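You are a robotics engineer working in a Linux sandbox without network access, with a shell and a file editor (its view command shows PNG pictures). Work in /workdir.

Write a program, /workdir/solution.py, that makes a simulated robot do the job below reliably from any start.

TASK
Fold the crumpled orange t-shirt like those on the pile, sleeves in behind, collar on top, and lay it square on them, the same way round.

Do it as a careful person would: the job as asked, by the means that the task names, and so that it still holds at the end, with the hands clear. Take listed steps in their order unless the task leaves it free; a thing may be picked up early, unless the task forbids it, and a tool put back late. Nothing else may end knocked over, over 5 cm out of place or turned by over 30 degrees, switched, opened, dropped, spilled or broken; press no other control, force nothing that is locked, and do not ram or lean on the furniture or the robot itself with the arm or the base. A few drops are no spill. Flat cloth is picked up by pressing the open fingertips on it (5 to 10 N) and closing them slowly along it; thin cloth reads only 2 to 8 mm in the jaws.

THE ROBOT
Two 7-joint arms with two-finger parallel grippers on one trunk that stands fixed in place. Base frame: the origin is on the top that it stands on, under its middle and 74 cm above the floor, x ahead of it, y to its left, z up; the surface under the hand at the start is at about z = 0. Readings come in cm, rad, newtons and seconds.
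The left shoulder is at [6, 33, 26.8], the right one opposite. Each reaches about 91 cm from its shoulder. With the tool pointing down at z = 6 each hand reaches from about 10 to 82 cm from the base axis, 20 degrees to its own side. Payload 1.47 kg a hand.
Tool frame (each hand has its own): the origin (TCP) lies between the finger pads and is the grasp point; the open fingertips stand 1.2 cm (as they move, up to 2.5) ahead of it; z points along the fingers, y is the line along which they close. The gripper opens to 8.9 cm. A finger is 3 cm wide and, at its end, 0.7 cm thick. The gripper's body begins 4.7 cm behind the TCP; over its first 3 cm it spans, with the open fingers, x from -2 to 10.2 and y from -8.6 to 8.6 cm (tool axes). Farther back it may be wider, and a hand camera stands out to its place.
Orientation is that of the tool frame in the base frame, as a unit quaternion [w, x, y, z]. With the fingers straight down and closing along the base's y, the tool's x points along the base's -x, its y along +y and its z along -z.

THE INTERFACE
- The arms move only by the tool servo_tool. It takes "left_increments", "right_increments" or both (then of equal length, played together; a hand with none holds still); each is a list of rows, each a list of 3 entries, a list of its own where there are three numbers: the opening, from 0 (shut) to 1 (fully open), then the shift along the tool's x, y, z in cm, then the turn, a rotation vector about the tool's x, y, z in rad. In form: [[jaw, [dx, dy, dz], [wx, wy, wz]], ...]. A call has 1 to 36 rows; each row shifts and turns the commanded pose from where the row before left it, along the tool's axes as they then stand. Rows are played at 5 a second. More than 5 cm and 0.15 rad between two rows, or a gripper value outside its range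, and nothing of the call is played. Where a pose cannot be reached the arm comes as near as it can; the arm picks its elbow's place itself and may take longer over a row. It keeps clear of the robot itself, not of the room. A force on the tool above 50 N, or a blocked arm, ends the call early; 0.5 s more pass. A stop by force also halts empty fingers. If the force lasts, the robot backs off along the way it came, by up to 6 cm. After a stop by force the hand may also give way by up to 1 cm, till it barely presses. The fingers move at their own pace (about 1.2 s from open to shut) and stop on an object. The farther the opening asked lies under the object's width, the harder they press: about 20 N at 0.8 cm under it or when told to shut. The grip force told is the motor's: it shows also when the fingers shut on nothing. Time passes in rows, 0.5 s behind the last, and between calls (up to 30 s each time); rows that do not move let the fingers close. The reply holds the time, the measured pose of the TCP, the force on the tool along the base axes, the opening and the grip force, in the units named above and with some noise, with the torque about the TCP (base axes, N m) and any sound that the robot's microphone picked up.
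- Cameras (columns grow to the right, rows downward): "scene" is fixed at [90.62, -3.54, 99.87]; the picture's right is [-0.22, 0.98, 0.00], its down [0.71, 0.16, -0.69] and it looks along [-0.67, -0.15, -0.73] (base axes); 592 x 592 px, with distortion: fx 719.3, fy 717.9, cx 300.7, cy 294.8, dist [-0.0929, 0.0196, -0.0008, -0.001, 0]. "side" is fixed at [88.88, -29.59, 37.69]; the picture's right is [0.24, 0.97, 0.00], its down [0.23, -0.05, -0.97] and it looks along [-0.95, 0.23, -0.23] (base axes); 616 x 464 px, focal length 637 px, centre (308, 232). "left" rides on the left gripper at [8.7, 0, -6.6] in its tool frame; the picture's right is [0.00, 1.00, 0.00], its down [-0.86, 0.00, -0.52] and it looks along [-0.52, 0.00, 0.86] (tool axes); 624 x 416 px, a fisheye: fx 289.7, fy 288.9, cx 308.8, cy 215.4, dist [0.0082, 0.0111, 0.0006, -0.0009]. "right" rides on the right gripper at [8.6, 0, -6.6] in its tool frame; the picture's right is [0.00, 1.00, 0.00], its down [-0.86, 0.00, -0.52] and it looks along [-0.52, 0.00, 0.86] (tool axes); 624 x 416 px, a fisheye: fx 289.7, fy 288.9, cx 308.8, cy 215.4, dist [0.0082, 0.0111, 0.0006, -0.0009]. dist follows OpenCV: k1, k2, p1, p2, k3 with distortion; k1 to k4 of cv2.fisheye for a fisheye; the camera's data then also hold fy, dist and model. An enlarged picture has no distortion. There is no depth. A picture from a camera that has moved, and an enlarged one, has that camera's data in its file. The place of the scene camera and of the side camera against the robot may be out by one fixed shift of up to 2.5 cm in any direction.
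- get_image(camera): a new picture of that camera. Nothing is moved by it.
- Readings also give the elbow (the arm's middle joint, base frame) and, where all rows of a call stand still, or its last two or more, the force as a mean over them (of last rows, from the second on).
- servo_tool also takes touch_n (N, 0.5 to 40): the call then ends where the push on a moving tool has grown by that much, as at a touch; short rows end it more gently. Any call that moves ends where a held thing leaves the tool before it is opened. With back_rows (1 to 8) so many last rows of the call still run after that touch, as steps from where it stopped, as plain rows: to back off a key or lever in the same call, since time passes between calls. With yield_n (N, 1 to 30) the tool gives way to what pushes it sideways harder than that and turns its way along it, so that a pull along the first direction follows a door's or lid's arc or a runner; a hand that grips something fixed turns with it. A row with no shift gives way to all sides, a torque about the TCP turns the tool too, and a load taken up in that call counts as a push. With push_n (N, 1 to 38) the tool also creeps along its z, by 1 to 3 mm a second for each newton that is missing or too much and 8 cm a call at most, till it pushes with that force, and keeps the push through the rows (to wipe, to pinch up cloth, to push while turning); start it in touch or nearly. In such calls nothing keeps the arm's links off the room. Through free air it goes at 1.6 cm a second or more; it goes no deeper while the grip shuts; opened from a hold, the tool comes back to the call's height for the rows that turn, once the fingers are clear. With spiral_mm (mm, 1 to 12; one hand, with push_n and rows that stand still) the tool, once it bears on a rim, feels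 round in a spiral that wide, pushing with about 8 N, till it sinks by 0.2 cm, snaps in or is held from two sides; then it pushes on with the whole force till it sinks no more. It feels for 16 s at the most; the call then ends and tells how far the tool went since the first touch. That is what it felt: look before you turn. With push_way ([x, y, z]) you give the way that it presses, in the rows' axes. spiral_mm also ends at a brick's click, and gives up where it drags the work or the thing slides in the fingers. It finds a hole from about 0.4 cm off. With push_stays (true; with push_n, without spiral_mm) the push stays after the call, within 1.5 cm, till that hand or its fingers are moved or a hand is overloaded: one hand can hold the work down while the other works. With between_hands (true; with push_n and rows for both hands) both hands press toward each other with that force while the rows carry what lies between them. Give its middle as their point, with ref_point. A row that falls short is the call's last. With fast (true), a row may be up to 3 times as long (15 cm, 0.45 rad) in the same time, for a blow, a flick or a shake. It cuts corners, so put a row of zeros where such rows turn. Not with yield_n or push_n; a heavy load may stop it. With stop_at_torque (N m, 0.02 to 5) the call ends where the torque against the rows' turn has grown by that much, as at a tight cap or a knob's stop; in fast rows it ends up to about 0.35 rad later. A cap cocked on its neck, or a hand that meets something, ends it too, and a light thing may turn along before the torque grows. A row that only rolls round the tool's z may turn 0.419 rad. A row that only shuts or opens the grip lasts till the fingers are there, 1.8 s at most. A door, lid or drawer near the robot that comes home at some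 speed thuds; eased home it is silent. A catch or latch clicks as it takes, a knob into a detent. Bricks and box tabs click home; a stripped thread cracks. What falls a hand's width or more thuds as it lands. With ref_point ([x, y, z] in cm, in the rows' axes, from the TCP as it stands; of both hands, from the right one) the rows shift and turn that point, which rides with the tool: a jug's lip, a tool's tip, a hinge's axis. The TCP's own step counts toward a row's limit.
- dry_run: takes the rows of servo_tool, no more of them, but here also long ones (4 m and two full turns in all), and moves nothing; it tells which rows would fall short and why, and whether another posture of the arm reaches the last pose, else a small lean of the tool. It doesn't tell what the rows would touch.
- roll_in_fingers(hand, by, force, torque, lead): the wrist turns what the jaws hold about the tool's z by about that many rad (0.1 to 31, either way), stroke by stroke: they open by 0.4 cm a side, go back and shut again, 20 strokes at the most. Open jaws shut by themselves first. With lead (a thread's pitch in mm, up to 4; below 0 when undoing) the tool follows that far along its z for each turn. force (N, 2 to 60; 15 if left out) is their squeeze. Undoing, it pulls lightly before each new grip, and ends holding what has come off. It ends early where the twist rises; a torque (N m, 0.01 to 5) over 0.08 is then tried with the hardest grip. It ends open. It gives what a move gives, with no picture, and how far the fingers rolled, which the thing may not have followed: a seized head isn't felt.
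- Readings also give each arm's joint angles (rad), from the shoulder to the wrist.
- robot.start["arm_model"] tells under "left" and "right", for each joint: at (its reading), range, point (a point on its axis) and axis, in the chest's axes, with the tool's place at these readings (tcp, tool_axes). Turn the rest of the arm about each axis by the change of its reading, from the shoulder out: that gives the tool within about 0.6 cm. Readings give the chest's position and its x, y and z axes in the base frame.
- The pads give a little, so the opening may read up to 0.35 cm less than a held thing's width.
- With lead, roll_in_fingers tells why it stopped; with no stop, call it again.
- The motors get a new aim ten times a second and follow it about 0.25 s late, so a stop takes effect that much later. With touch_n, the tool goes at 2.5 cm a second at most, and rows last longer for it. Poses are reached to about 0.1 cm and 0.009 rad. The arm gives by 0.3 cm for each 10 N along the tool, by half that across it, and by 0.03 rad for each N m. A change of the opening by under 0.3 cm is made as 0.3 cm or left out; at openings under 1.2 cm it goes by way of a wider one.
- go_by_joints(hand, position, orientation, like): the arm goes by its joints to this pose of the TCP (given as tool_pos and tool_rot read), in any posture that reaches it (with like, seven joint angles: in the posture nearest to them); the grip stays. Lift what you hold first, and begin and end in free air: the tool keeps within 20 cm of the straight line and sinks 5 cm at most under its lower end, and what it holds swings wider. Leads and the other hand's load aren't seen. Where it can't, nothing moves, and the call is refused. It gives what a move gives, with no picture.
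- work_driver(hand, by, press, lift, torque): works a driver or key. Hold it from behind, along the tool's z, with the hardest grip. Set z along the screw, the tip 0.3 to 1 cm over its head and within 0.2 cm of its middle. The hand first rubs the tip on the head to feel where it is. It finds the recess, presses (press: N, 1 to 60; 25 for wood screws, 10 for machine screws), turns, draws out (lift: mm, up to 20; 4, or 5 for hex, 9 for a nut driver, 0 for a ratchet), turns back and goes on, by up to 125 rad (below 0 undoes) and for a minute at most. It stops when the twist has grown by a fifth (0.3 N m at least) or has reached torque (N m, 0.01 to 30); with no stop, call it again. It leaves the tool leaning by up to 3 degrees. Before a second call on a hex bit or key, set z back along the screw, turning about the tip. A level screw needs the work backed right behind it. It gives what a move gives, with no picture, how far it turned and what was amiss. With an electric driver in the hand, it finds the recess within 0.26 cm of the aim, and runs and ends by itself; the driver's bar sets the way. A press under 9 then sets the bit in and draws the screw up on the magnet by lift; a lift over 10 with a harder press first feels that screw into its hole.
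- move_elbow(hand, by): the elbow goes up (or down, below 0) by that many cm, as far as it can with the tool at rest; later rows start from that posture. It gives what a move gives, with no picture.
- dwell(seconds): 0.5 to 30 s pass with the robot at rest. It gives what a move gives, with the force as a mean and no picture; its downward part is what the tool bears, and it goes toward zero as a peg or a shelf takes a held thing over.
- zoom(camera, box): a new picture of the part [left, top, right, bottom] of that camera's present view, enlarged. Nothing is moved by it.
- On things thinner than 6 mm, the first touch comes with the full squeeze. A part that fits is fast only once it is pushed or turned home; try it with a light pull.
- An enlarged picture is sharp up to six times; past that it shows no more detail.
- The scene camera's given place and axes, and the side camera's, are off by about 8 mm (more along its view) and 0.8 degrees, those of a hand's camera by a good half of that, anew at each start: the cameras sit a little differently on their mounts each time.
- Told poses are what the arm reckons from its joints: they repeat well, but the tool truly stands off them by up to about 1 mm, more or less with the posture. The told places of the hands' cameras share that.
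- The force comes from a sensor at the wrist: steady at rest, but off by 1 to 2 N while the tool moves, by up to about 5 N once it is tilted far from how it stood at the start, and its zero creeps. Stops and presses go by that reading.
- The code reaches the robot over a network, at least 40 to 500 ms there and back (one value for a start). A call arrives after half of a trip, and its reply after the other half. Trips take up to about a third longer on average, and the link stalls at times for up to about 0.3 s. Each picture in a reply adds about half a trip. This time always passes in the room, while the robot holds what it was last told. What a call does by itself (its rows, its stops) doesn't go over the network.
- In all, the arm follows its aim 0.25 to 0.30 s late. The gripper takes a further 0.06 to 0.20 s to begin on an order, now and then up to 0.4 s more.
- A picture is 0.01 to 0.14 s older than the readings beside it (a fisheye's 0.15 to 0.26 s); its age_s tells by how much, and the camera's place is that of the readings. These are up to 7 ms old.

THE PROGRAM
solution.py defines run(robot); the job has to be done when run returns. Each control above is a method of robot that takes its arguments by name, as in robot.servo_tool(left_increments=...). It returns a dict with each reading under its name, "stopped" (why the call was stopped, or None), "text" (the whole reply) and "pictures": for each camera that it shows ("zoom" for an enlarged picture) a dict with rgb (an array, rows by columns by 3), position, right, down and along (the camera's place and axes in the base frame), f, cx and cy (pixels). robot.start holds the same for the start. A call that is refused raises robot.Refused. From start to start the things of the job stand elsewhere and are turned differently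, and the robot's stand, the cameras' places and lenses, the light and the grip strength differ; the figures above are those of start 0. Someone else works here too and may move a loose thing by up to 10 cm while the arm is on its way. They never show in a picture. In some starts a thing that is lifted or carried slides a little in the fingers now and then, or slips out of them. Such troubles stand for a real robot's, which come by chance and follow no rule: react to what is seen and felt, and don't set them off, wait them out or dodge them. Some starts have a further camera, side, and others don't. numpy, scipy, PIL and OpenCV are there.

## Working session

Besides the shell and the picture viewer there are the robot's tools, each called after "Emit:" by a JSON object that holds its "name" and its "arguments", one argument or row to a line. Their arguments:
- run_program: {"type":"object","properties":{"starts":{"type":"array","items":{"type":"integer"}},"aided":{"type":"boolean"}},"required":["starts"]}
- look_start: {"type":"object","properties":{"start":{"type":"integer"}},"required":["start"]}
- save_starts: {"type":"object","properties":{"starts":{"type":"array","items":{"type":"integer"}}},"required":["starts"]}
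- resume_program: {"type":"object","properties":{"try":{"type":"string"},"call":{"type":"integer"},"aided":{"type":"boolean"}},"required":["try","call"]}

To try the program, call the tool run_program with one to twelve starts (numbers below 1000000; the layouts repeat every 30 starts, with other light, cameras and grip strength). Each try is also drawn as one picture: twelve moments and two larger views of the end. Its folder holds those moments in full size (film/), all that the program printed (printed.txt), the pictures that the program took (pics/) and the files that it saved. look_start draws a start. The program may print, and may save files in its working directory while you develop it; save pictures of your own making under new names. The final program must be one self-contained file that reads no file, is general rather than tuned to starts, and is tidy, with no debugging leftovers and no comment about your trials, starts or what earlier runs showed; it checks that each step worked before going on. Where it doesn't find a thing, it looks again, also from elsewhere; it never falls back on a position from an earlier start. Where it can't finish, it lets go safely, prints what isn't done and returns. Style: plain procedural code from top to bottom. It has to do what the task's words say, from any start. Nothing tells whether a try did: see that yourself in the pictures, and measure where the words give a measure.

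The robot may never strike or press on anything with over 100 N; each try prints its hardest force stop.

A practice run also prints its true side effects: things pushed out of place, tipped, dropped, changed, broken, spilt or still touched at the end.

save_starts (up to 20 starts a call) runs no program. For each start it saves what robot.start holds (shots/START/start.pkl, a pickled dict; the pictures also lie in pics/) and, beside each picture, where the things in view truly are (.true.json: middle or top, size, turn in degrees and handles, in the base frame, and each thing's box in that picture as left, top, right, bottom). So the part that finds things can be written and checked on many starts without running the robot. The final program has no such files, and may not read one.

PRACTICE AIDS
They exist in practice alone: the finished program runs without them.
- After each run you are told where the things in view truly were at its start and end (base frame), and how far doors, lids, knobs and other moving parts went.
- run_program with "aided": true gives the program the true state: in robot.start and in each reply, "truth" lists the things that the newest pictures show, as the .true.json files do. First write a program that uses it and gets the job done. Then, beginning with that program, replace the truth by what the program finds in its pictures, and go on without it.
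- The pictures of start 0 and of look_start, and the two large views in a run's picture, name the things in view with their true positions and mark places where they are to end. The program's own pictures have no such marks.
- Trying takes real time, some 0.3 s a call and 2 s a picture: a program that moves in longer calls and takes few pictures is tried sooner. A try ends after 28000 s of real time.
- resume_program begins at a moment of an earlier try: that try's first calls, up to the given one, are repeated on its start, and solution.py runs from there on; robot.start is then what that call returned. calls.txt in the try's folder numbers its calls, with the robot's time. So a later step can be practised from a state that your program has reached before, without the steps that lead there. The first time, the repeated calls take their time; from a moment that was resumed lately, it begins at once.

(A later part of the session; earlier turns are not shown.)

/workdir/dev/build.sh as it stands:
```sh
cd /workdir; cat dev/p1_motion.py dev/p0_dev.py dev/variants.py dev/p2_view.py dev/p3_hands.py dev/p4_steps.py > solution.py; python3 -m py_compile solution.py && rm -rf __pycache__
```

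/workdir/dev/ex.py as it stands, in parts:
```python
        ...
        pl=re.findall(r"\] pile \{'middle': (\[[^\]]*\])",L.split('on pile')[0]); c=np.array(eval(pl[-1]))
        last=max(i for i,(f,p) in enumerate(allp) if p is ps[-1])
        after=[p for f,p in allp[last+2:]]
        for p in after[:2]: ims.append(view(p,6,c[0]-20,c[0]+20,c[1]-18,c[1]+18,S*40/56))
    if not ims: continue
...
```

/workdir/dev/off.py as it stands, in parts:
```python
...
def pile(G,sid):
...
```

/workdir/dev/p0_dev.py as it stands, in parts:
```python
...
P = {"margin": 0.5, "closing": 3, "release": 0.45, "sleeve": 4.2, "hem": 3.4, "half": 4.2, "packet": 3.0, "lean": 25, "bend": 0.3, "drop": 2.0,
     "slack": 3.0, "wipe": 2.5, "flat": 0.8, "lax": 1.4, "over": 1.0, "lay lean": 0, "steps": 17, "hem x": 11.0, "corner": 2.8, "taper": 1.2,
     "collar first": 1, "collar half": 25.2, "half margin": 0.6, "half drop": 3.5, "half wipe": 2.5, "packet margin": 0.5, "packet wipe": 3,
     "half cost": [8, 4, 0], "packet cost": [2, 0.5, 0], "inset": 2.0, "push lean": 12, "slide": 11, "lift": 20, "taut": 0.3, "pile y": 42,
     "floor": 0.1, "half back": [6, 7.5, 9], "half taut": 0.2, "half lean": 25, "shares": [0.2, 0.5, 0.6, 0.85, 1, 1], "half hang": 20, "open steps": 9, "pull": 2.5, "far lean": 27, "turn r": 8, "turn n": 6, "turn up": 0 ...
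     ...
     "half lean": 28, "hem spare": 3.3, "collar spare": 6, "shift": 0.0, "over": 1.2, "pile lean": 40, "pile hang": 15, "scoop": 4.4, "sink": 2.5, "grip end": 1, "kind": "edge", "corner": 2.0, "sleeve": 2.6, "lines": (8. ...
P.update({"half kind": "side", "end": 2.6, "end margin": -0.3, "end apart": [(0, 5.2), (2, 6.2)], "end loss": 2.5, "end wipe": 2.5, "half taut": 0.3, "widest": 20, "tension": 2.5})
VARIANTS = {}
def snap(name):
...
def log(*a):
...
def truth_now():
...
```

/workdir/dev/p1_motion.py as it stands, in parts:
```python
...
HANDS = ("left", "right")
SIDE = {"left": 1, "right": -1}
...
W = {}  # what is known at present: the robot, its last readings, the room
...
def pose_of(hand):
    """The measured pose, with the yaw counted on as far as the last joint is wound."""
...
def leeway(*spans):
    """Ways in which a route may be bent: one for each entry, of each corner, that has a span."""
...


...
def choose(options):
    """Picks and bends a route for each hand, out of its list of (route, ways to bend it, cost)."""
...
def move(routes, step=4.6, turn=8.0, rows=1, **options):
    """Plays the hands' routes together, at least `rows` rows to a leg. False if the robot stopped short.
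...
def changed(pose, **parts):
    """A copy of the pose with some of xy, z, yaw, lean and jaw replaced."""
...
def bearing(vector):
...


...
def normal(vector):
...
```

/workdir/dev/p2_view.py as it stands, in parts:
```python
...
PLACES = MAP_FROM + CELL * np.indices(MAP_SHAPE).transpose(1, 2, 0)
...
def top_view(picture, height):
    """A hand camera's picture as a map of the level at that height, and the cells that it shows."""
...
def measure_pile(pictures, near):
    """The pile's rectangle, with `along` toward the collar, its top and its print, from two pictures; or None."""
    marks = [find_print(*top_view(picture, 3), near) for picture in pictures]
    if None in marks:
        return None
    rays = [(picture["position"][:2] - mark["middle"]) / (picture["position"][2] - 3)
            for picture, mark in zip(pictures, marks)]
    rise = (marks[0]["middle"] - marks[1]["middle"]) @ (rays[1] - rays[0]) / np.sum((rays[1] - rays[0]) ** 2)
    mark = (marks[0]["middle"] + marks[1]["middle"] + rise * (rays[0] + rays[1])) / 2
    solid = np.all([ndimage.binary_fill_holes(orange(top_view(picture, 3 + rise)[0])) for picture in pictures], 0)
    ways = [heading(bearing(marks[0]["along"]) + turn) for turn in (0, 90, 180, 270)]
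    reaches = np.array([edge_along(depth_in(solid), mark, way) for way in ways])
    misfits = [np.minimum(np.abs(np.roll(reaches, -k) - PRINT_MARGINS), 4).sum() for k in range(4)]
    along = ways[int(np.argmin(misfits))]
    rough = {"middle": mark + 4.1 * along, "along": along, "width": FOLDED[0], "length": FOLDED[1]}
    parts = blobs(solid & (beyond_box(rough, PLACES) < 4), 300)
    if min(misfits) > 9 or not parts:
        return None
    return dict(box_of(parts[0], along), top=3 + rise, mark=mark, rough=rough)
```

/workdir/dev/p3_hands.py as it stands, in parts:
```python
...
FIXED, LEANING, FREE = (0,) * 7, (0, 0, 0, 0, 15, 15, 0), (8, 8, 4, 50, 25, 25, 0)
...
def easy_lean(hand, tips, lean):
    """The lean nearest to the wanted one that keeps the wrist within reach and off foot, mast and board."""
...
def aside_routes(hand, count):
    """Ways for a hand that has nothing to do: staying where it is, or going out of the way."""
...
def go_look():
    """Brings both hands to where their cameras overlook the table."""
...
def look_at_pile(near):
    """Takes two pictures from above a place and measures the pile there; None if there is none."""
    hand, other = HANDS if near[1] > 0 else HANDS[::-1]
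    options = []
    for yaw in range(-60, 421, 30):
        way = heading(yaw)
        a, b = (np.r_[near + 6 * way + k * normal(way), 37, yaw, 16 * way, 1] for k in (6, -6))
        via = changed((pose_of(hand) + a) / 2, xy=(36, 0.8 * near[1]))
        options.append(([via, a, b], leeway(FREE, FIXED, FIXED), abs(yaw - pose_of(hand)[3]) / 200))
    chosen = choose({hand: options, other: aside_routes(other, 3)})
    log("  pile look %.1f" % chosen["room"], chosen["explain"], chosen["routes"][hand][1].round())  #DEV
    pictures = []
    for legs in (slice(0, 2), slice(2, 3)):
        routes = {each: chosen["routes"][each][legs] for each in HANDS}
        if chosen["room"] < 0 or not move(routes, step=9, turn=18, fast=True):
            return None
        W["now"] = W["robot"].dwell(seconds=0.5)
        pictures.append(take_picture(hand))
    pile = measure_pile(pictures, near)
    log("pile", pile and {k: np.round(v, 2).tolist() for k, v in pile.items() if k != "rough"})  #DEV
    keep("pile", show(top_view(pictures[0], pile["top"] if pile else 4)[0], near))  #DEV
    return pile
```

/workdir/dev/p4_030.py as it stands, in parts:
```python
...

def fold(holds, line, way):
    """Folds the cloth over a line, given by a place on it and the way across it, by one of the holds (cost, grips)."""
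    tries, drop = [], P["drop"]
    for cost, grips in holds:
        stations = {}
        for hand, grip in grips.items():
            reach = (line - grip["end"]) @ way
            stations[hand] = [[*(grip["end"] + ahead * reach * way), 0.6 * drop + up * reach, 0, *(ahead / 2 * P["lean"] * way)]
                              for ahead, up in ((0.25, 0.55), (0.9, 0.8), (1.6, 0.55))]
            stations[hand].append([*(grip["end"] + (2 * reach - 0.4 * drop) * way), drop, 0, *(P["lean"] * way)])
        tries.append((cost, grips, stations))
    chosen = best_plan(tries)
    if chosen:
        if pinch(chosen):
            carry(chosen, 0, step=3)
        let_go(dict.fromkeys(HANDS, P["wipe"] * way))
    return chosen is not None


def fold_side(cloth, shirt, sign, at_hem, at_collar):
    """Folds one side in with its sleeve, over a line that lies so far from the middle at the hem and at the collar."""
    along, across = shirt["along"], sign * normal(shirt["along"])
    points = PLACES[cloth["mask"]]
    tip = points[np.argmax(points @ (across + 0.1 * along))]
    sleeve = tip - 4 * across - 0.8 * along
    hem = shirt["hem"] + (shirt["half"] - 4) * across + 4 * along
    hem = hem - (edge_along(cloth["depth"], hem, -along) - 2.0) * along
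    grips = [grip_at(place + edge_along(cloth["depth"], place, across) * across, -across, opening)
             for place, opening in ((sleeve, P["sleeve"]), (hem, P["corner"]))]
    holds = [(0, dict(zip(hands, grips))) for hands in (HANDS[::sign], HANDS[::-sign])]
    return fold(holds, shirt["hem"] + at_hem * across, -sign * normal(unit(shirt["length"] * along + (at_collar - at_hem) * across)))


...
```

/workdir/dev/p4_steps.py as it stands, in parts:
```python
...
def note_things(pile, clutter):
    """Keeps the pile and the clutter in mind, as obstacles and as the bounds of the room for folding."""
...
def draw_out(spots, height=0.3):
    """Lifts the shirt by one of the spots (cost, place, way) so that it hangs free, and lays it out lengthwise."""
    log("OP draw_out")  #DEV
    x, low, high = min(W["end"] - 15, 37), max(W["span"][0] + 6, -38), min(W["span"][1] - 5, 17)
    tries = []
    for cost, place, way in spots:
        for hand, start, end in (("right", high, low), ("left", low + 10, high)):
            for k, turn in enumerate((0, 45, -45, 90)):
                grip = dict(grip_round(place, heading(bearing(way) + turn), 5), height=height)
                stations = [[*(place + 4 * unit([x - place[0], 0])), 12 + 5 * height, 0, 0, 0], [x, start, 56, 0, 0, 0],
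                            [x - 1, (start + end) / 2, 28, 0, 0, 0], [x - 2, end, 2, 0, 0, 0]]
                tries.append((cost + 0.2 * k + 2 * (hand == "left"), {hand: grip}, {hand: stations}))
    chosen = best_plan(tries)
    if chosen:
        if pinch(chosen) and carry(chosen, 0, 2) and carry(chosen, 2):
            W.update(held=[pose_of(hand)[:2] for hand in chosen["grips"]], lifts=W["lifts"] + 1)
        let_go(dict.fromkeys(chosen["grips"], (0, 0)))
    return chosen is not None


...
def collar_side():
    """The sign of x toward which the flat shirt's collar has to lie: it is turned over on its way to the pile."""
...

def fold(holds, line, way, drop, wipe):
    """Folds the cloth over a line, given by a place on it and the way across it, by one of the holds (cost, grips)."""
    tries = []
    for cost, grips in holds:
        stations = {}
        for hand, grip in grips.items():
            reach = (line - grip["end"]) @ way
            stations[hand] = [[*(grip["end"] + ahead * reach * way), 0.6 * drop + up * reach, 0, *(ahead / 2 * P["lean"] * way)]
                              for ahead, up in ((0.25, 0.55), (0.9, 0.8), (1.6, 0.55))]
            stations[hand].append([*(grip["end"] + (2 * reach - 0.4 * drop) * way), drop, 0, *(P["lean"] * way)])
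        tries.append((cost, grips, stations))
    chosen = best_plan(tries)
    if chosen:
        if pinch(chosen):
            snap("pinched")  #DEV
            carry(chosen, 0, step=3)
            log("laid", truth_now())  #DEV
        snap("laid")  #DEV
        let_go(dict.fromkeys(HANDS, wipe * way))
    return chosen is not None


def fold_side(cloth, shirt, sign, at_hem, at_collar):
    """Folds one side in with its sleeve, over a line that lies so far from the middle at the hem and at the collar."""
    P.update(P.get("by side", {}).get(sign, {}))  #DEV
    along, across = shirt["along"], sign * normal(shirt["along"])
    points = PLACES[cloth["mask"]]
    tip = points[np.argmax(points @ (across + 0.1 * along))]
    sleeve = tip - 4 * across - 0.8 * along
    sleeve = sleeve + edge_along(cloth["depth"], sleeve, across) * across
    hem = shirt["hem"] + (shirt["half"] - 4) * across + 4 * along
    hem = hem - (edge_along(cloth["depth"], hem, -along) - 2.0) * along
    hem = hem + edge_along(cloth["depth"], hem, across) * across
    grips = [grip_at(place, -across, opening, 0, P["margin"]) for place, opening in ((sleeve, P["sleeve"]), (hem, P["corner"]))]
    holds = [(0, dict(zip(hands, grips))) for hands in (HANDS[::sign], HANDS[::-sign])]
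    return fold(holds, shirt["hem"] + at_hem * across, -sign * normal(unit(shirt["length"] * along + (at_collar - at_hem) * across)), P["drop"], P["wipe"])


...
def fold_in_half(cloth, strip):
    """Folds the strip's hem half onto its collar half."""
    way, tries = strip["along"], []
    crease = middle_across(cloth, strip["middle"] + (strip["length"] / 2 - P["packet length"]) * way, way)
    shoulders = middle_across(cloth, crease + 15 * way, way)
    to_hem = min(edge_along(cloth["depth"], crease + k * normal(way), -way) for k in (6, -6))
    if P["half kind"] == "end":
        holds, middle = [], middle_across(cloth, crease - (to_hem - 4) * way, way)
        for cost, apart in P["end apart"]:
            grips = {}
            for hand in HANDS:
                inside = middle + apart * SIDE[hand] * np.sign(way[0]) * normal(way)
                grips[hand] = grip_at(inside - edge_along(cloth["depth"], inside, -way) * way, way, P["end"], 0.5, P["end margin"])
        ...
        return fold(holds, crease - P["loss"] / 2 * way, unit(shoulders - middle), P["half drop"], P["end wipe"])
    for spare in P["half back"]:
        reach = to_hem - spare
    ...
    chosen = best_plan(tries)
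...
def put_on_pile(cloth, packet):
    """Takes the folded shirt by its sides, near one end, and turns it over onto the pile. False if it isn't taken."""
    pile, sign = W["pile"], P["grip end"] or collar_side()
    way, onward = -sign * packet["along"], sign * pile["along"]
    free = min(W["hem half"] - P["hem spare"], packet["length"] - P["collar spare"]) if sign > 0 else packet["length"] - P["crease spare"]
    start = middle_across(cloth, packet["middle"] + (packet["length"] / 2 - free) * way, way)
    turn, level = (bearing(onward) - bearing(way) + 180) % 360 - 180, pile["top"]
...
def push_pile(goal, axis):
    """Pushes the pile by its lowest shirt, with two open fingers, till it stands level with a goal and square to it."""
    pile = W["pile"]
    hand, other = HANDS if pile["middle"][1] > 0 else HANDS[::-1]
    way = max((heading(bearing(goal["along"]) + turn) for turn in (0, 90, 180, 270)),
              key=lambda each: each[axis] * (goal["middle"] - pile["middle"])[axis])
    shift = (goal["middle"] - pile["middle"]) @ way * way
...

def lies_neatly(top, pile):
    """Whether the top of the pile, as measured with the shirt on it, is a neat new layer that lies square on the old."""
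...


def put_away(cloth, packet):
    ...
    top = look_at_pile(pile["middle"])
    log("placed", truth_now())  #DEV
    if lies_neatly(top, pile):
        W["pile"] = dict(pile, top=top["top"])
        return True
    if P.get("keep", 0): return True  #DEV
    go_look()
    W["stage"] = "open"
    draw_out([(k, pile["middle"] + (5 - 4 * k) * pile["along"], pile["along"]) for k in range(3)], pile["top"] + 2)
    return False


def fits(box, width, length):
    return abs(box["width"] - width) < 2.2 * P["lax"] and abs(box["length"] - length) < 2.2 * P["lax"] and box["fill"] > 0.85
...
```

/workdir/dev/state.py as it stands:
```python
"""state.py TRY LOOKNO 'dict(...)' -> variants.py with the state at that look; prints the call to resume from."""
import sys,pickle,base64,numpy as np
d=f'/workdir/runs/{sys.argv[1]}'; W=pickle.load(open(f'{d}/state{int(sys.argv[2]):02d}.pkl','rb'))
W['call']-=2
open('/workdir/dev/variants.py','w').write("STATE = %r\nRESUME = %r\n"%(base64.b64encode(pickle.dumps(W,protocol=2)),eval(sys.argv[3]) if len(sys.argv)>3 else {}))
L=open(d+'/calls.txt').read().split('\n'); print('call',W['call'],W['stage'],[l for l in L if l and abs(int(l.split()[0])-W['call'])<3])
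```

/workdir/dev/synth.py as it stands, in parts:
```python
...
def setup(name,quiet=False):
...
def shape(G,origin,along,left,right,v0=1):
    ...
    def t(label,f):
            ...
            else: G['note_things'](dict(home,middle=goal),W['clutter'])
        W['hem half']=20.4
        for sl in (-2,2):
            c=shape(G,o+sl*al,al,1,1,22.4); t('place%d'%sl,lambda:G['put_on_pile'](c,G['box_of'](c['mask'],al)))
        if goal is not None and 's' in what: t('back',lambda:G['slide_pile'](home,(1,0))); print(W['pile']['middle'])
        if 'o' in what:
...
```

View /workdir/dev/b.png

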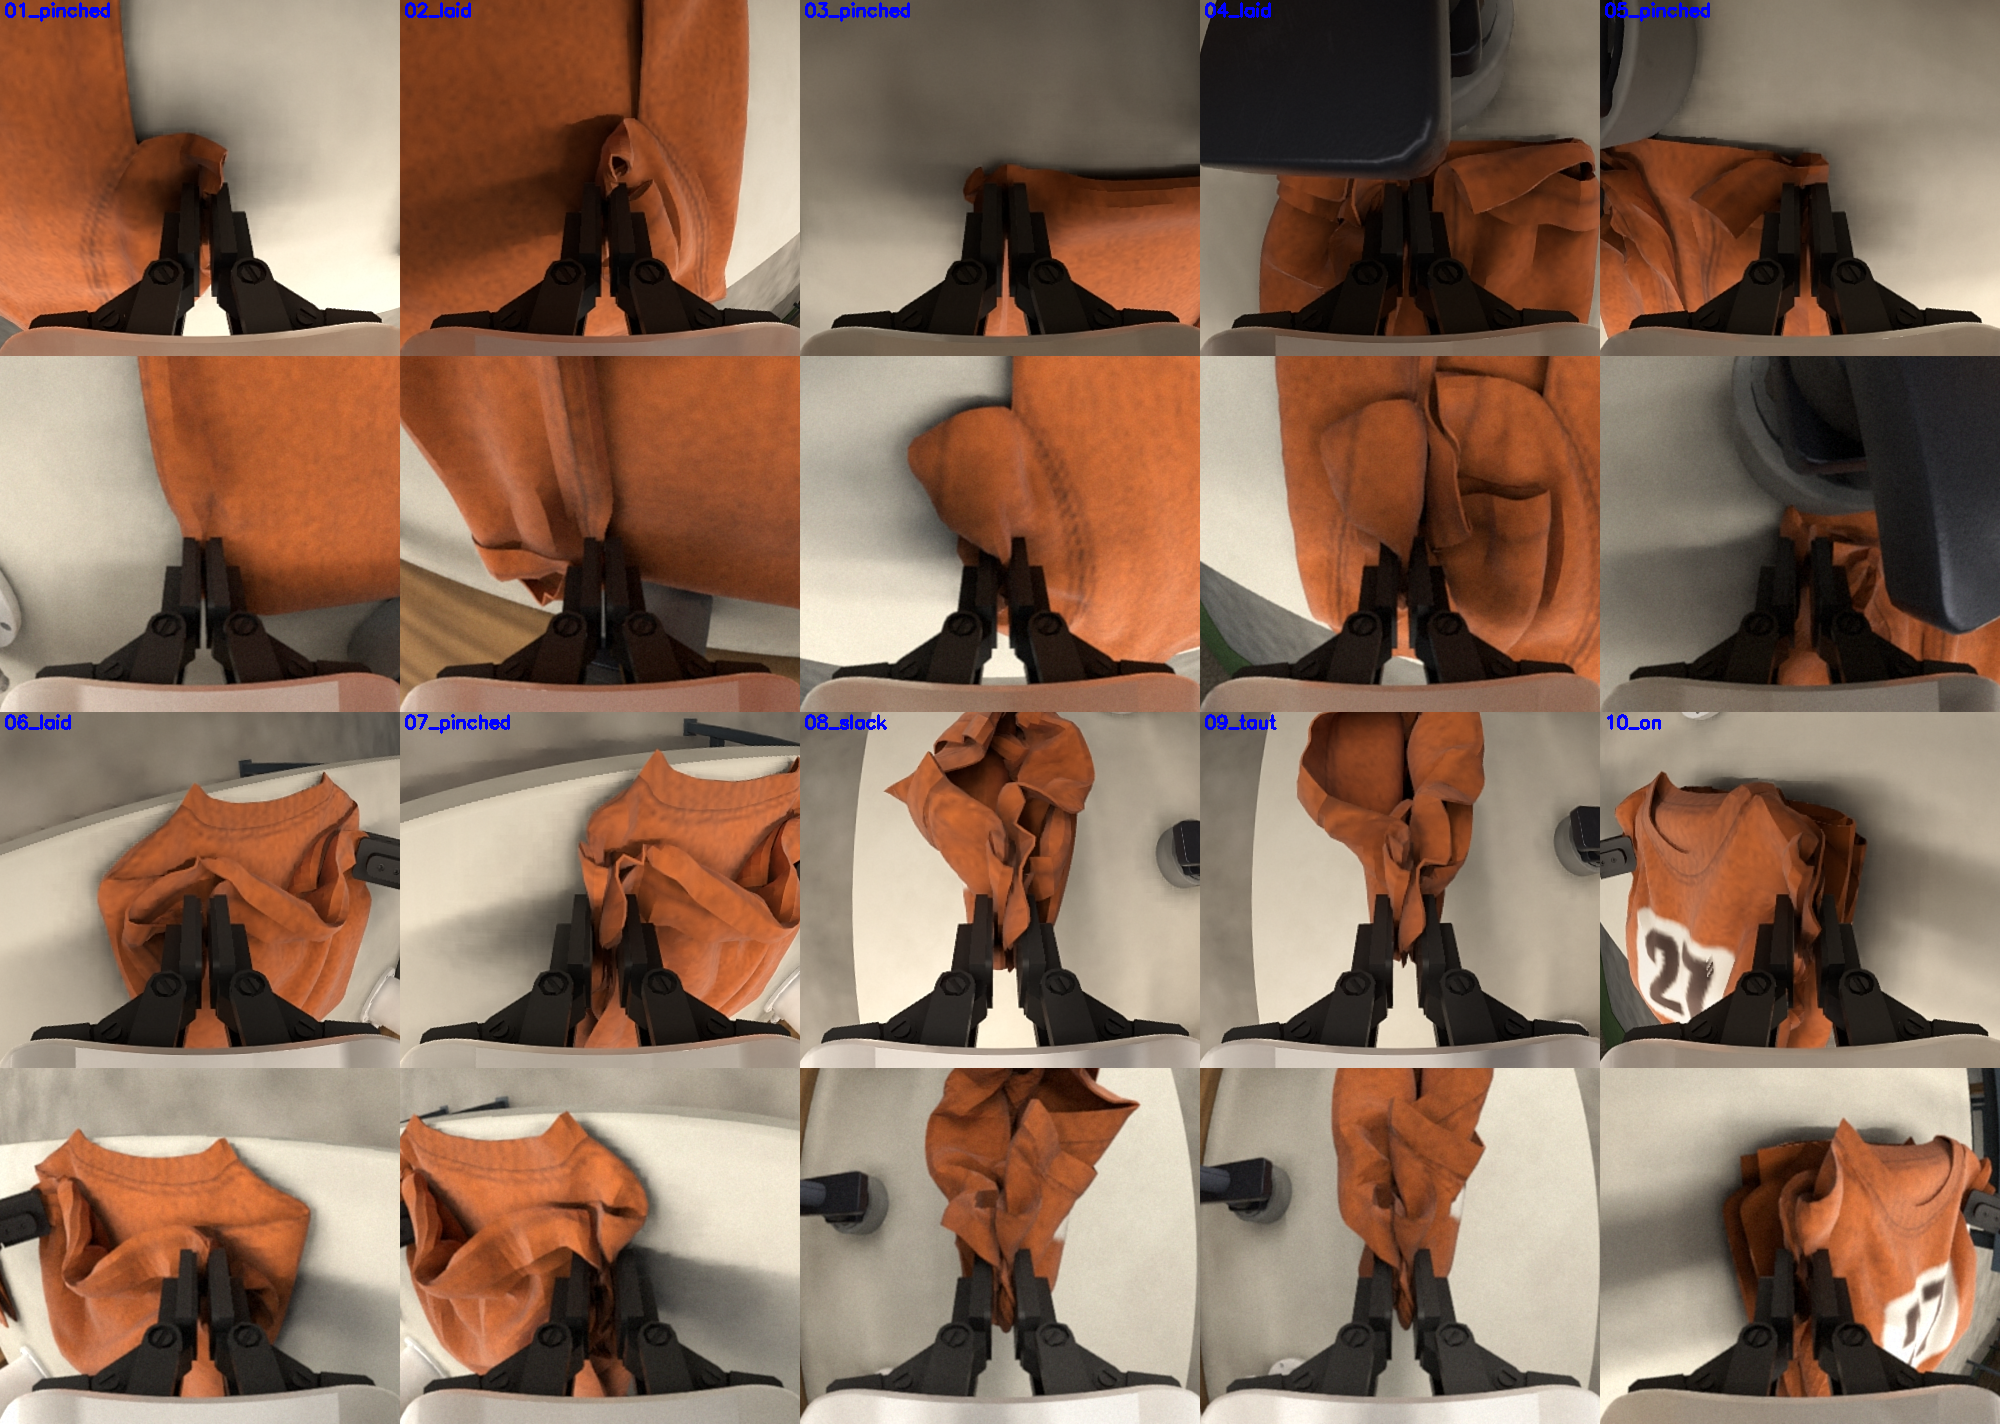

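```bash
cd /workdir; sed -i 's/after=\[p for f,p in allp\[last+2:\]\]/after=[p for f,p in allp[last+2:] if p["position"][2]>40]/' dev/ex.py dev/bk.py; S=0.1 FROM=2 python3 dev/ex.py 034 >/dev/null; grep -n "taut\|stopped" runs/034_start15/log.txt | cut -c1-200; grep -n "plan" runs/035_start15/log.txt | tail -3 | cut -c1-200
```

```text
72:[260.8  648]     !! stopped in row 9 (left hand): the force on the tool changed by as much as was asked; the commanded pose now lies on the row's line, as far along as th
73:[260.8  650] taut 15.1 -> 18.8 {'own_corners': [[28.6, -11.9, 27.2], [29.0, 9.3, 28.4], [27.7, 5.9, 18.3], [27.2, -8.1, 20.0]], 'neck': [31.8, -0.5, 28.7], 'top_z': 31.2, 'lies_open': 0.09, 'centre
80:[270.3  777]     !! stopped in row 5 (right hand): the force on the tool changed by as much as was asked; the commanded pose now lies on the row's line, as far along as t
23:[171.3   87]   plan ['left', 'right'] room 2.7 cost 2.1 it6 bend 14.7  tilts [11, 33]
28:[179.0  114]   plan carry 2.5 it0 bend 0.0 
31:[181.6  136]   plan release 2.4 it1 bend 0.0 
```

View /workdir/dev/a.png

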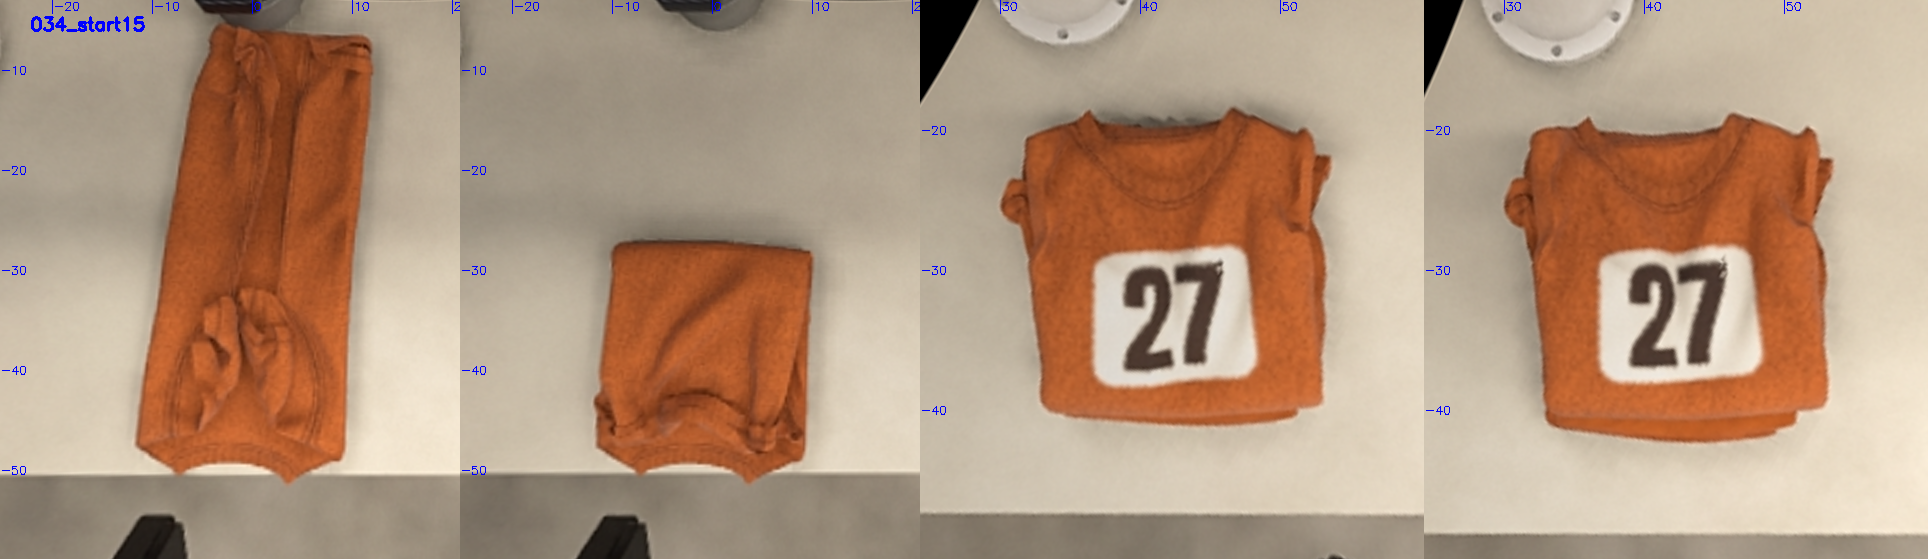

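```bash
cd /workdir; python3 - <<'E'
p='dev/p4_steps.py'; s=open(p).read()
a=s.index('    if P["half kind"] == "end":'); b=s.index('    for spare in P["half back"]:',a)
s=s[:a]+s[b:]
s=s.replace('def fold(holds, line, way, drop, wipe):','def fold(holds, line, way):').replace('across)), P["drop"], P["wipe"])','across)))').replace('''    tries = []
    for cost, grips in holds:''','''    tries, drop = [], P["drop"]
    for cost, grips in holds:''').replace('dict.fromkeys(HANDS, wipe * way)','dict.fromkeys(HANDS, P["wipe"] * way)')
s=s.replace('''    pile, sign = W["pile"], P["grip end"] or collar_side()
    way, onward = -sign * packet["along"], sign * pile["along"]
    free = min(W["hem half"] - P["hem spare"], packet["length"] - P["collar spare"]) if sign > 0 else packet["length"] - P["crease spare"]
''','''    pile = W["pile"]
    way, onward = -packet["along"], pile["along"]
    free = min(W["hem half"] - P["hem spare"], packet["length"] - P["collar spare"])
''')
s=s.replace('near one end, and turns','near the collar, and turns')
s=s.replace('''def lies_neatly(''','''def find_strays(top, pile):
    """For each hand's side of the pile: how far cloth sticks out past the top layer's edge, and where on that edge."""
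    strays, offsets = {}, PLACES[top["mask"]] - pile["middle"]
    rows, lengthwise = np.arange(-9, 11.1, 0.5), offsets @ pile["along"]
    for hand in HANDS:
        out = SIDE[hand] * np.sign(pile["along"][0]) * normal(pile["along"])
        reach = np.array([(offsets @ out)[np.abs(lengthwise - row) < 0.4].max(initial=0) for row in rows])
        edge = min(np.percentile(reach, 55), pile["width"] / 2 + 1)
        farthest = rows[np.argmax(ndimage.gaussian_filter1d(np.maximum(reach, edge), 2))]
        strays[hand] = {"by": reach.max() - edge, "out": out, "at": pile["middle"] + farthest * pile["along"] + edge * out}
    log("  strays", {hand: (round(stray["by"], 1), stray["at"].round(1).tolist()) for hand, stray in strays.items()})  #DEV
    return strays


def tuck_in(strays, level):
    """Pushes what sticks out at the sides back under the top layer, with shut fingers that skim the pile beneath."""
    options = {hand: aside_routes(hand, 7) for hand in HANDS}
    for hand, stray in strays.items():
        out, options[hand] = stray["out"], []
        steps = ((stray["by"] + 3.5, level + 9), (stray["by"] + 3, level - 0.6), (2.2, level + 0.3),
                 (0.7 - P["tuck"], level + 0.5), (3, level + 1), (4, level + 10))
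        lean = easy_lean(hand, np.r_[stray["at"], level], P["tuck lean"] * out)
        ways = np.zeros((2, 7, 7))
        ways[0, 1:, 4:6], ways[1, 1:, 4:6] = 6 * out, 12 * normal(out)
        for yaw in (bearing(out) - 90) % 180 + np.array([-180, 0, 180, 360]):
            route = [np.r_[stray["at"] + away * out, z, yaw, lean, 0] for away, z in steps]
            options[hand].append(([changed((pose_of(hand) + route[0]) / 2, z=30)] + route,
                                  np.concatenate([leeway(FREE, *[FIXED] * 6), ways]), abs(yaw - pose_of(hand)[3]) / 200))
    note_things(dict(W["pile"], top=-9), W["clutter"])
    chosen = choose(options)
    note_things(dict(W["pile"], top=level - 0.7), W["clutter"])
    log("  plan tuck %.1f" % chosen["room"], chosen["explain"], [chosen["routes"][hand][4].round() for hand in HANDS])  #DEV
    routes = chosen["routes"]
    if chosen["room"] > 0.3 and move({hand: routes[hand][:2] for hand in HANDS}, step=9, turn=18, fast=True):
        if move({hand: routes[hand][2] for hand in strays}, step=2):
            move({hand: routes[hand][3:5] for hand in strays}, step=0.5, touch_n=4)
            snap("tucked")  #DEV
        move({hand: routes[hand][5:] for hand in strays}, step=2)


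def lies_neatly(''')
s=s.replace('''    log("placed", truth_now())  #DEV
''','''    log("placed", truth_now())  #DEV
    for _ in range(P["tucks"]):
        strays = {hand: stray for hand, stray in find_strays(top, pile).items() if stray["by"] > 0.9} if top else {}
        if not strays:
            break
        lies_neatly(top, pile)  #DEV
        go_look()
        tuck_in(strays, pile["top"] + 0.7)
        go_look()
        top = look_at_pile(pile["middle"])
        log("tucked", truth_now())  #DEV
''')
open(p,'w').write(s)
p='dev/p2_view.py'; s=open(p).read()
s=s.replace('top_view(picture, 3 + rise)[0])','top_view(picture, 0.82 * (3 + rise))[0])').replace('top=3 + rise, mark=mark, rough=rough)','mask=parts[0], top=3 + rise, mark=mark, rough=rough)')
open(p,'w').write(s)
p='dev/p3_hands.py'; s=open(p).read()
s=s.replace('if k != "rough"}','if k not in ("rough", "mask")}')
open(p,'w').write(s)
p='dev/p0_dev.py'; s=open(p).read()
a=s.index('P.update({"half kind"'); b=s.index('VARIANTS = {}')
s=s[:a]+'''P.update({"widest": 20, "tension": 2.5, "half": 2.8, "half back": [2.2, 3, 4, 5.5, 7], "half taut": 0.5, "half wipe": 0.3, "packet length": 25.0, "packet wipe": 1, "scoop": 4.0,
     "hem spare": 1.8, "lines": (8.3, 10.2), "tuck": 0.7, "tuck lean": 15, "tucks": 2, "shift": -0.3})
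'''+s[b:]
open(p,'w').write(s)
p='dev/synth.py'; s=open(p).read()
s=s.replace("W['hem half']=20.4","W['hem half']=19.0").replace("1,1,22.4)","1,1,20.2)")
s=s.replace("        if goal is not None and 's' in what: t('back'","""        if 'k' in what:
            p=W['pile']; n=np.sign(p['along'][0])*G['normal'](p['along'])
            t('tuck',lambda:G['tuck_in']({h:{'by':2,'out':G['SIDE'][h]*n,'at':p['middle']+5*p['along']+10.3*G['SIDE'][h]*n} for h in G['HANDS']},4.1))
        if goal is not None and 's' in what: t('back'""")
open(p,'w').write(s)
E
echo 'P.update({})' > dev/variants.py; sh dev/build.sh; python3 dev/synth.py pk 2>&1 | cut -c1-190 | awk '/plan \[/{n++; if(n>3) next} !/plan \[/{n=0} {print}'
```

```text
A32 (np.float64(-45.0), np.float64(20.5))
  hem [ 5.7 -1.3] along [ 1.   -0.08]
None
        plan ['left', 'right'] room 2.8 cost 2.0 it3 bend 15.9  tilts [1, 0]
        rolls [np.float64(-157.0), np.float64(184.0)] [array([22.,  4.]), array([ 20., -34.])]
   place-2 True open cpu 2.4 sim 29.1 miss 0.0 q6 0.24 q3 2.0
        plan ['left', 'right'] room 2.9 cost 0.3 it1 bend 0.3  tilts [0, 0]
        rolls [np.float64(-176.0), np.float64(184.0)] [array([15., 40.]), array([ 19., -35.])]
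   place2 True open cpu 1.3 sim 28.5 miss 0.6 q6 0.27 q3 2.3
        plan tuck 2.9 it0 bend 0.0  [array([ 26.,  42.,   5., 360.,   0.,  15.,   0.]), array([ 26.,  22.,   5., 360.,   0., -15.,   0.])]
   tuck None open cpu 0.5 sim 15.1 miss 0.0 q6 0.33 q3 0.5
A42 (np.float64(-45.0), np.float64(30.5))
  hem [5.7 0. ] along [1. 0.]
None
        plan ['left', 'right'] room -27.5 cost 61.2 it0 bend 0.0 Ljoints -27.5@12 Lwalls 0.3@6 Rjoints 2.0@12 Rwalls 0.1@6 tilts [0, 0]
        plan ['left', 'right'] room 2.7 cost 4.3 it3 bend 17.3  tilts [0, 1]
        plan ['left', 'right'] room 2.8 cost 2.7 it4 bend 0.3  tilts [0, 2]
        rolls [np.float64(-155.0), np.float64(180.0)] [array([15., 40.]), array([ 16., -39.])]
   place-2 True open cpu 4.8 sim 31.3 miss 0.0 q6 0.27 q3 2.6
        plan ['left', 'right'] room -0.3 cost 6.8 it0 bend 0.0 Ljoints -0.1@12 Rjoints 2.1@12 Rwalls -0.3@6 tilts [0, 0]
        plan ['left', 'right'] room 2.8 cost 4.1 it4 bend 18.2  tilts [0, 0]
        plan ['left', 'right'] room -1.1 cost 10.4 it1 bend 1.9 Ljoints -1.1@2 Rwalls 2.1@6 tilts [3, 0]
        rolls [np.float64(-159.0), np.float64(180.0)] [array([34., -8.]), array([ 15., -26.])]
   place2 True open cpu 8.2 sim 30.1 miss 0.0 q6 0.29 q3 2.4
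        plan tuck 3.6 it0 bend 0.0  [array([ 26.,  52.,   5., 180.,   0.,  15.,   0.]), array([ 26.,  32.,   5., 360.,   0., -15.,   0.])]
   tuck None open cpu 0.4 sim 10.9 miss 0.0 q6 0.48 q3 0.5
B53 (np.float64(-45.0), np.float64(22.45))
  hem [52.  -3.1] along [-1.  0.]
[ 28.7 -33. ]
        plan ['left', 'right'] room 2.6 cost 2.9 it5 bend 15.8  tilts [11, 23]
        rolls [np.float64(179.0), np.float64(-179.0)] [array([-15.,  41.]), array([-15., -41.])]
   place-2 True open cpu 2.3 sim 30.7 miss 0.0 q6 0.45 q3 2.1
        plan ['left', 'right'] room 2.5 cost 3.9 it4 bend 19.0  tilts [10, 31]
        plan ['left', 'right'] room -0.8 cost 13.0 it8 bend 25.6 Ljoints -0.3@3 Lself -0.8@3 Lmast 2.0@2 tilts [7, 30]
        plan ['left', 'right'] room 1.4 cost 8.8 it5 bend 25.6 Rwalls 1.4@0 tilts [4, 31]
        rolls [np.float64(176.0), np.float64(-178.0)] [array([-13.,  41.]), array([-15., -40.])]
   place2 True open cpu 14.5 sim 31.9 miss 0.0 q6 0.42 q3 2.1
        plan tuck 3.7 it0 bend 0.0  [array([ 34., -23.,   5.,   0.,   0.,  15.,   0.]), array([ 34., -43.,   5., 180.,   0., -15.,   0.])]
   tuck None open cpu 0.4 sim 10.9 miss 0.0 q6 0.42 q3 0.3
B58 (np.float64(-40.5), np.float64(26.2))
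  hem [54.8  0. ] along [-1.  0.]
[ 31. -33.]
        plan ['left', 'right'] room 1.7 cost 4.2 it6 bend 12.2 Ljoints 1.7@11 tilts [7, 9]
        plan ['left', 'right'] room 1.0 cost 7.0 it2 bend 8.3 Ljoints 1.3@3 Lself 1.0@3 = 1.4@9 tilts [7, 5]
        plan ['left', 'right'] room 0.0 cost 8.6 it1 bend 3.3 Ljoints 0.0@12 Lself 0.8@3 Rself 1.5@3 = 0.3@9 tilts [13, 8]
        rolls [np.float64(173.0), np.float64(-180.0)] [array([ 1., 41.]), array([-15., -40.])]
   place-2 True open cpu 17.4 sim 31.1 miss 0.0 q6 0.30 q3 0.8
        plan ['left', 'right'] room 2.2 cost 3.2 it8 bend 5.8 Lmast 2.2@11 tilts [14, 19]
        rolls [np.float64(181.0), np.float64(-179.0)] [array([-22.,  37.]), array([-15., -40.])]
   place2 True open cpu 3.2 sim 31.7 miss 0.0 q6 0.28 q3 2.2
        plan tuck 3.9 it0 bend 0.0  [array([ 36., -23.,   5.,   0.,   0.,  15.,   0.]), array([ 36., -43.,   5., 180.,   0., -15.,   0.])]
   tuck None open cpu 0.4 sim 10.9 miss 0.0 q6 0.45 q3 0.5
B63 (np.float64(-45.0), np.float64(21.2))
  hem [59.  -4.3] along [-1.  0.]
[ 31. -33.]
        plan ['left', 'right'] room -1.7 cost 13.7 it8 bend 41.0 Ljoints -1.7@3 = -0.3@1 tilts [52, 8]
        plan ['left', 'right'] room -1.9 cost 15.8 it8 bend 39.2 Ljoints -1.9@3 = 1.6@1 tilts [52, 8]
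        plan ['left', 'right'] room -0.9 cost 11.1 it6 bend 10.4 Lreach -0.9@3 Ljoints -0.4@3 tilts [4, 9]
   place-2 False open cpu 25.5 sim 1.3 miss 0.0 q6 2.04 q3 0.2
        plan ['left', 'right'] room -2.2 cost 14.8 it7 bend 35.6 Ljoints -2.2@3 = -1.0@1 tilts [47, 17]
        plan ['left', 'right'] room -2.9 cost 17.4 it7 bend 31.5 Ljoints -2.9@3 = -1.0@1 tilts [46, 18]
        plan ['left', 'right'] room -1.8 cost 13.4 it4 bend 9.3 Ljoints -1.8@3 tilts [1, 17]
   place2 False open cpu 24.7 sim 1.3 miss 0.0 q6 2.04 q3 0.2
        plan tuck 4.0 it0 bend 0.0  [array([ 36., -23.,   5.,   0.,   0.,  15.,   0.]), array([ 36., -43.,   5., 180.,   0., -15.,   0.])]
   tuck None open cpu 0.4 sim 10.9 miss 0.0 q6 0.46 q3 0.3
B63b (np.float64(-40.5), np.float64(27.400000000000002))
  hem [59.  0.] along [-1.  0.]
[ 31. -33.]
        plan ['left', 'right'] room -0.2 cost 8.3 it7 bend 15.5 Ljoints -0.1@1 Lself -0.2@3 Rjoints 2.0@3 tilts [2, 3]
        plan ['left', 'right'] room -0.1 cost 9.6 it5 bend 13.5 Ljoints -0.1@1 Lself 0.2@3 tilts [4, 0]
        plan ['left', 'right'] room 0.7 cost 8.4 it6 bend 12.9 Ljoints 1.0@3 Lself 0.7@3 tilts [14, 1]
        rolls [np.float64(155.0), np.float64(-180.0)] [array([-5., 25.]), array([-15., -40.])]
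   place-2 True open cpu 26.7 sim 31.7 miss 0.0 q6 0.13 q3 1.0
        plan ['left', 'right'] room 2.1 cost 2.9 it4 bend 5.0 Lmast 2.1@12 tilts [10, 9]
        rolls [np.float64(180.0), np.float64(-179.0)] [array([-18.,  37.]), array([-15., -40.])]
   place2 True open cpu 2.4 sim 31.7 miss 0.1 q6 0.32 q3 2.3
        plan tuck 3.9 it0 bend 0.0  [array([ 36., -23.,   5.,   0.,   0.,  15.,   0.]), array([ 36., -43.,   5., 180.,   0., -15.,   0.])]
   tuck None open cpu 0.4 sim 10.9 miss 0.0 q6 0.45 q3 0.3
```

```bash
cd /workdir; cat > dev/scan.py <<'E'
import sys,os; sys.path.insert(0,'/workdir/dev'); from synth import *
name=sys.argv[1]; G,W,r=setup(name,True); home=W['pile']; goal=G['place_in_reach'](home)
if goal is not None: G['note_things'](dict(home,middle=goal),W['clutter'])
W['hem half']=19.0; al=np.array([G['collar_side'](),0.]); res={}
bp=G['best_plan']
def fake_bp(tries):
    c=bp(tries); res['c']=c; return None
G['best_plan']=fake_bp
for y in eval(sys.argv[3]):
    out=[]
    for x in eval(sys.argv[2]):
        o=np.array([x,y])-45.2*al; c=shape(G,o,al,1,1,20.2); G['put_on_pile'](c,G['box_of'](c['mask'],al)); c=res['c']
        out.append('%d:%s'%(x,'%.1f/%.1f'%(c['room'],c['cost']) if c else '   --  '))
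    print(name,'y',y,*out,flush=True)
E
(python3 dev/scan.py B63 "(7,10,13,16,20,24)" "(-7,-4)" & python3 dev/scan.py B63 "(7,10,13,16,20,24)" "(-1,2)"; wait)
```

```text
B63 y -7 7:   --   10:   --   13:   --   16:   --   20:1.7/3.2 24:1.9/2.5
B63 y -1 7:2.0/2.9 10:2.3/3.4 13:0.4/8.9 16:   --   20:   --   24:1.7/3.8
B63 y 2 7:2.4/2.5 10:2.0/3.3 13:0.6/7.2 16:2.1/2.4 20:0.6/8.0 24:   --  
B63 y -4 7:2.5/3.6 10:2.1/5.0 13:1.0/9.3 16:   --   20:   --   24:1.9/2.6
```

```bash
cd /workdir; python3 dev/state.py 030_start15 11 '{"force":1,"keep":1,"steps":4,"lax":2,"snap":1}'; sh dev/build.sh
```

```text
call 81 open ['79 148.3 s servo_tool', '80 151.3 s go_by_joints', '81 152.5 s go_by_joints', '82 152.6 s get_image', '83 152.7 s get_image']
```

Emit:
{"name": "resume_program", "arguments": {
  "try": "030_start15",
  "call": 81,
  "aided": true
}}

```text
start 15: the program ran to its end; ended at 345 s after 118 calls; force stops 0; side effects: none; picture: runs/036_start15/film.png
truly, at the start (base frame, cm): orange t-shirt middle [18.7, 1.5, 2.6], its own corners (two of the hem, then the upper outer ends) [[23.3, 5.4, 0.6], [22.2, 0.1, 0.2], [16.8, 4.4, 0.1], [23.2, -12.4, 0.7]], the middle of its top edge [16.0, -3.3, 0.2], 20% lying open; folded orange t-shirt middle [30.7, 42.1, 3.1], turned 91.0 degrees; folded orange t-shirt middle [31.0, 41.7, 1.0], turned 89.0 degrees
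truly, at the end (base frame, cm): orange t-shirt middle [31.0, 42.1, 5.8], its own corners (two of the hem, then the upper outer ends) [[27.9, 29.9, 7.9], [25.8, 53.0, 6.9], [31.5, 45.3, 4.7], [31.4, 36.7, 6.0]], the middle of its top edge [19.9, 41.8, 4.3], 27% lying open
```

```bash
cd /workdir; sed -i 's/for p in after\[:2\]/for p in after[:1]+after[2:3]+after[4:5]/' dev/ex.py; python3 - <<'E'
s=open('/workdir/dev/ex.py').read()
s=s.replace("last=max(i for i,(f,p) in enumerate(allp) if p is ps[-1])","last=max(i for i,(f,p) in enumerate(allp) if p is ps[-1])")
open('/workdir/dev/ex.py','w').write(s)
E
S=0.11 FROM=2 python3 dev/ex.py 036; grep "strays\|tuck" runs/036_start15/log.txt | cut -c1-200
```

```text
== 15
  laid                   H [  5.3 -17.1   0.2] [8.8 5.8 4.7] apart 23.6 N [49.7, -2.1, 0.2] top 5.3  []
  LOOK 2 one_side        H [  5.3 -17.1   0.2] [9.2 6.6 4.7] apart 24.4 N [49.7, -2.2, 0.2] top 5.3 ('31.42', '45.88', '0.84') ['call 98']
  laid                   H [ 9.4 -1.3  3.6] [9.2 6.5 4.7] apart 7.9 N [49.7, -2.2, 0.2] top 5.3  []
  LOOK 3 both_sides      H [10.3 -1.1  3.2] [10.5  9.5  4.5] apart 10.7 N [49.5, -2.5, 0.2] top 5.2 ('20.78', '45.85', '0.88') ['call 113']
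  laid                   H [ 38.1 -11.8   3.9] [42.8  9.   2.7] apart 21.4 N [49.8, -2.9, 0.2] top 5.9  []
  LOOK 4 halved          H [ 38.  -12.1   3.8] [43.7 10.4  2.2] apart 23.3 N [49.8, -2.9, 0.2] top 5.8 ('22.89', '25.61', '0.84') ['call 128']
        free 17.7 of 25.1 turn 6.4830780029296875
        rolls [(-149.0), (186.0)] [([15., 40.]), ([ 22., -37.])]
  taut 15.7 ->           H [ 27.8 -13.6  27.4] [28.8 11.9 27.2] apart 25.5 N [33.2, -0.3, 27.9] top 30.8  []
  over pile              H [45.5 28.  25.1] [44.9 53.9 25.7] apart 25.9 N [49.0, 43.7, 25.7] top 29.3  []
  on pile                H [29.4 31.9  8.5] [27.1 52.6  7. ] apart 20.9 N [19.8, 41.6, 4.4] top 8.6  []
  placed                 H [28.  28.8  7.8] [26.1 54.2  6.4] apart 25.5 N [19.9, 41.6, 4.3] top 8.9  []
        neat? growth [-0.8  5. ] edges [-0.1  3.2] mark [2.1 0.4] fill 0.76 rise 4.0 turn 1
  tucked                 H [28.1 29.4  7.8] [25.8 52.8  6.9] apart 23.5 N [19.9, 41.6, 4.3] top 9.3  []
        neat? growth [-0.5  2.8] edges [-0.   2.5] mark [2.1 0.5] fill 0.81 rise 3.9 turn 0
  tucked                 H [27.9 29.9  7.9] [25.8 53.   6.9] apart 23.2 N [19.9, 41.8, 4.3] top 9.4  []
        neat? growth [-0.8  2.2] edges [-0.1  2.1] mark [2.1 0.6] fill 0.82 rise 4.2 turn 2
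[297.6  737]   strays {'left': (np.float64(2.0), [26.0, 52.2]), 'right': (np.float64(3.5), [27.5, 32.2])}
[299.4  739]   plan tuck 3.4 it0 bend 0.0  [array([ 26.,  52.,   4., 180.,   0.,  15.,   0.]), array([ 28.,  32.,   4., 360.,  -0., -15.,   0.])]
[321.1  782] tucked {'own_corners': [[28.1, 29.4, 7.8], [25.8, 52.8, 6.9], [31.5, 45.2, 4.7], [31.5, 36.4, 6.0]], 'neck': [19.9, 41.6, 4.3], 'top_z': 9.3, 'lies_open': 0.27, 'centre': [31.0, 41.9, 5.8
[321.1  782]   strays {'left': (np.float64(0.5), [26.0, 52.2]), 'right': (np.float64(3.2), [27.5, 32.8])}
[323.6  783]   plan tuck 4.2 it0 bend 0.0  [array([36., 42., 34., 20.,  0.,  0.,  1.]), array([ 28.,  33.,   4., 360.,  -0., -15.,   0.])]
[342.5  821] tucked {'own_corners': [[27.9, 29.9, 7.9], [25.8, 53.0, 6.9], [31.5, 45.3, 4.7], [31.4, 36.7, 6.0]], 'neck': [19.9, 41.8, 4.3], 'top_z': 9.4, 'lies_open': 0.27, 'centre': [31.0, 42.1, 5.8
```

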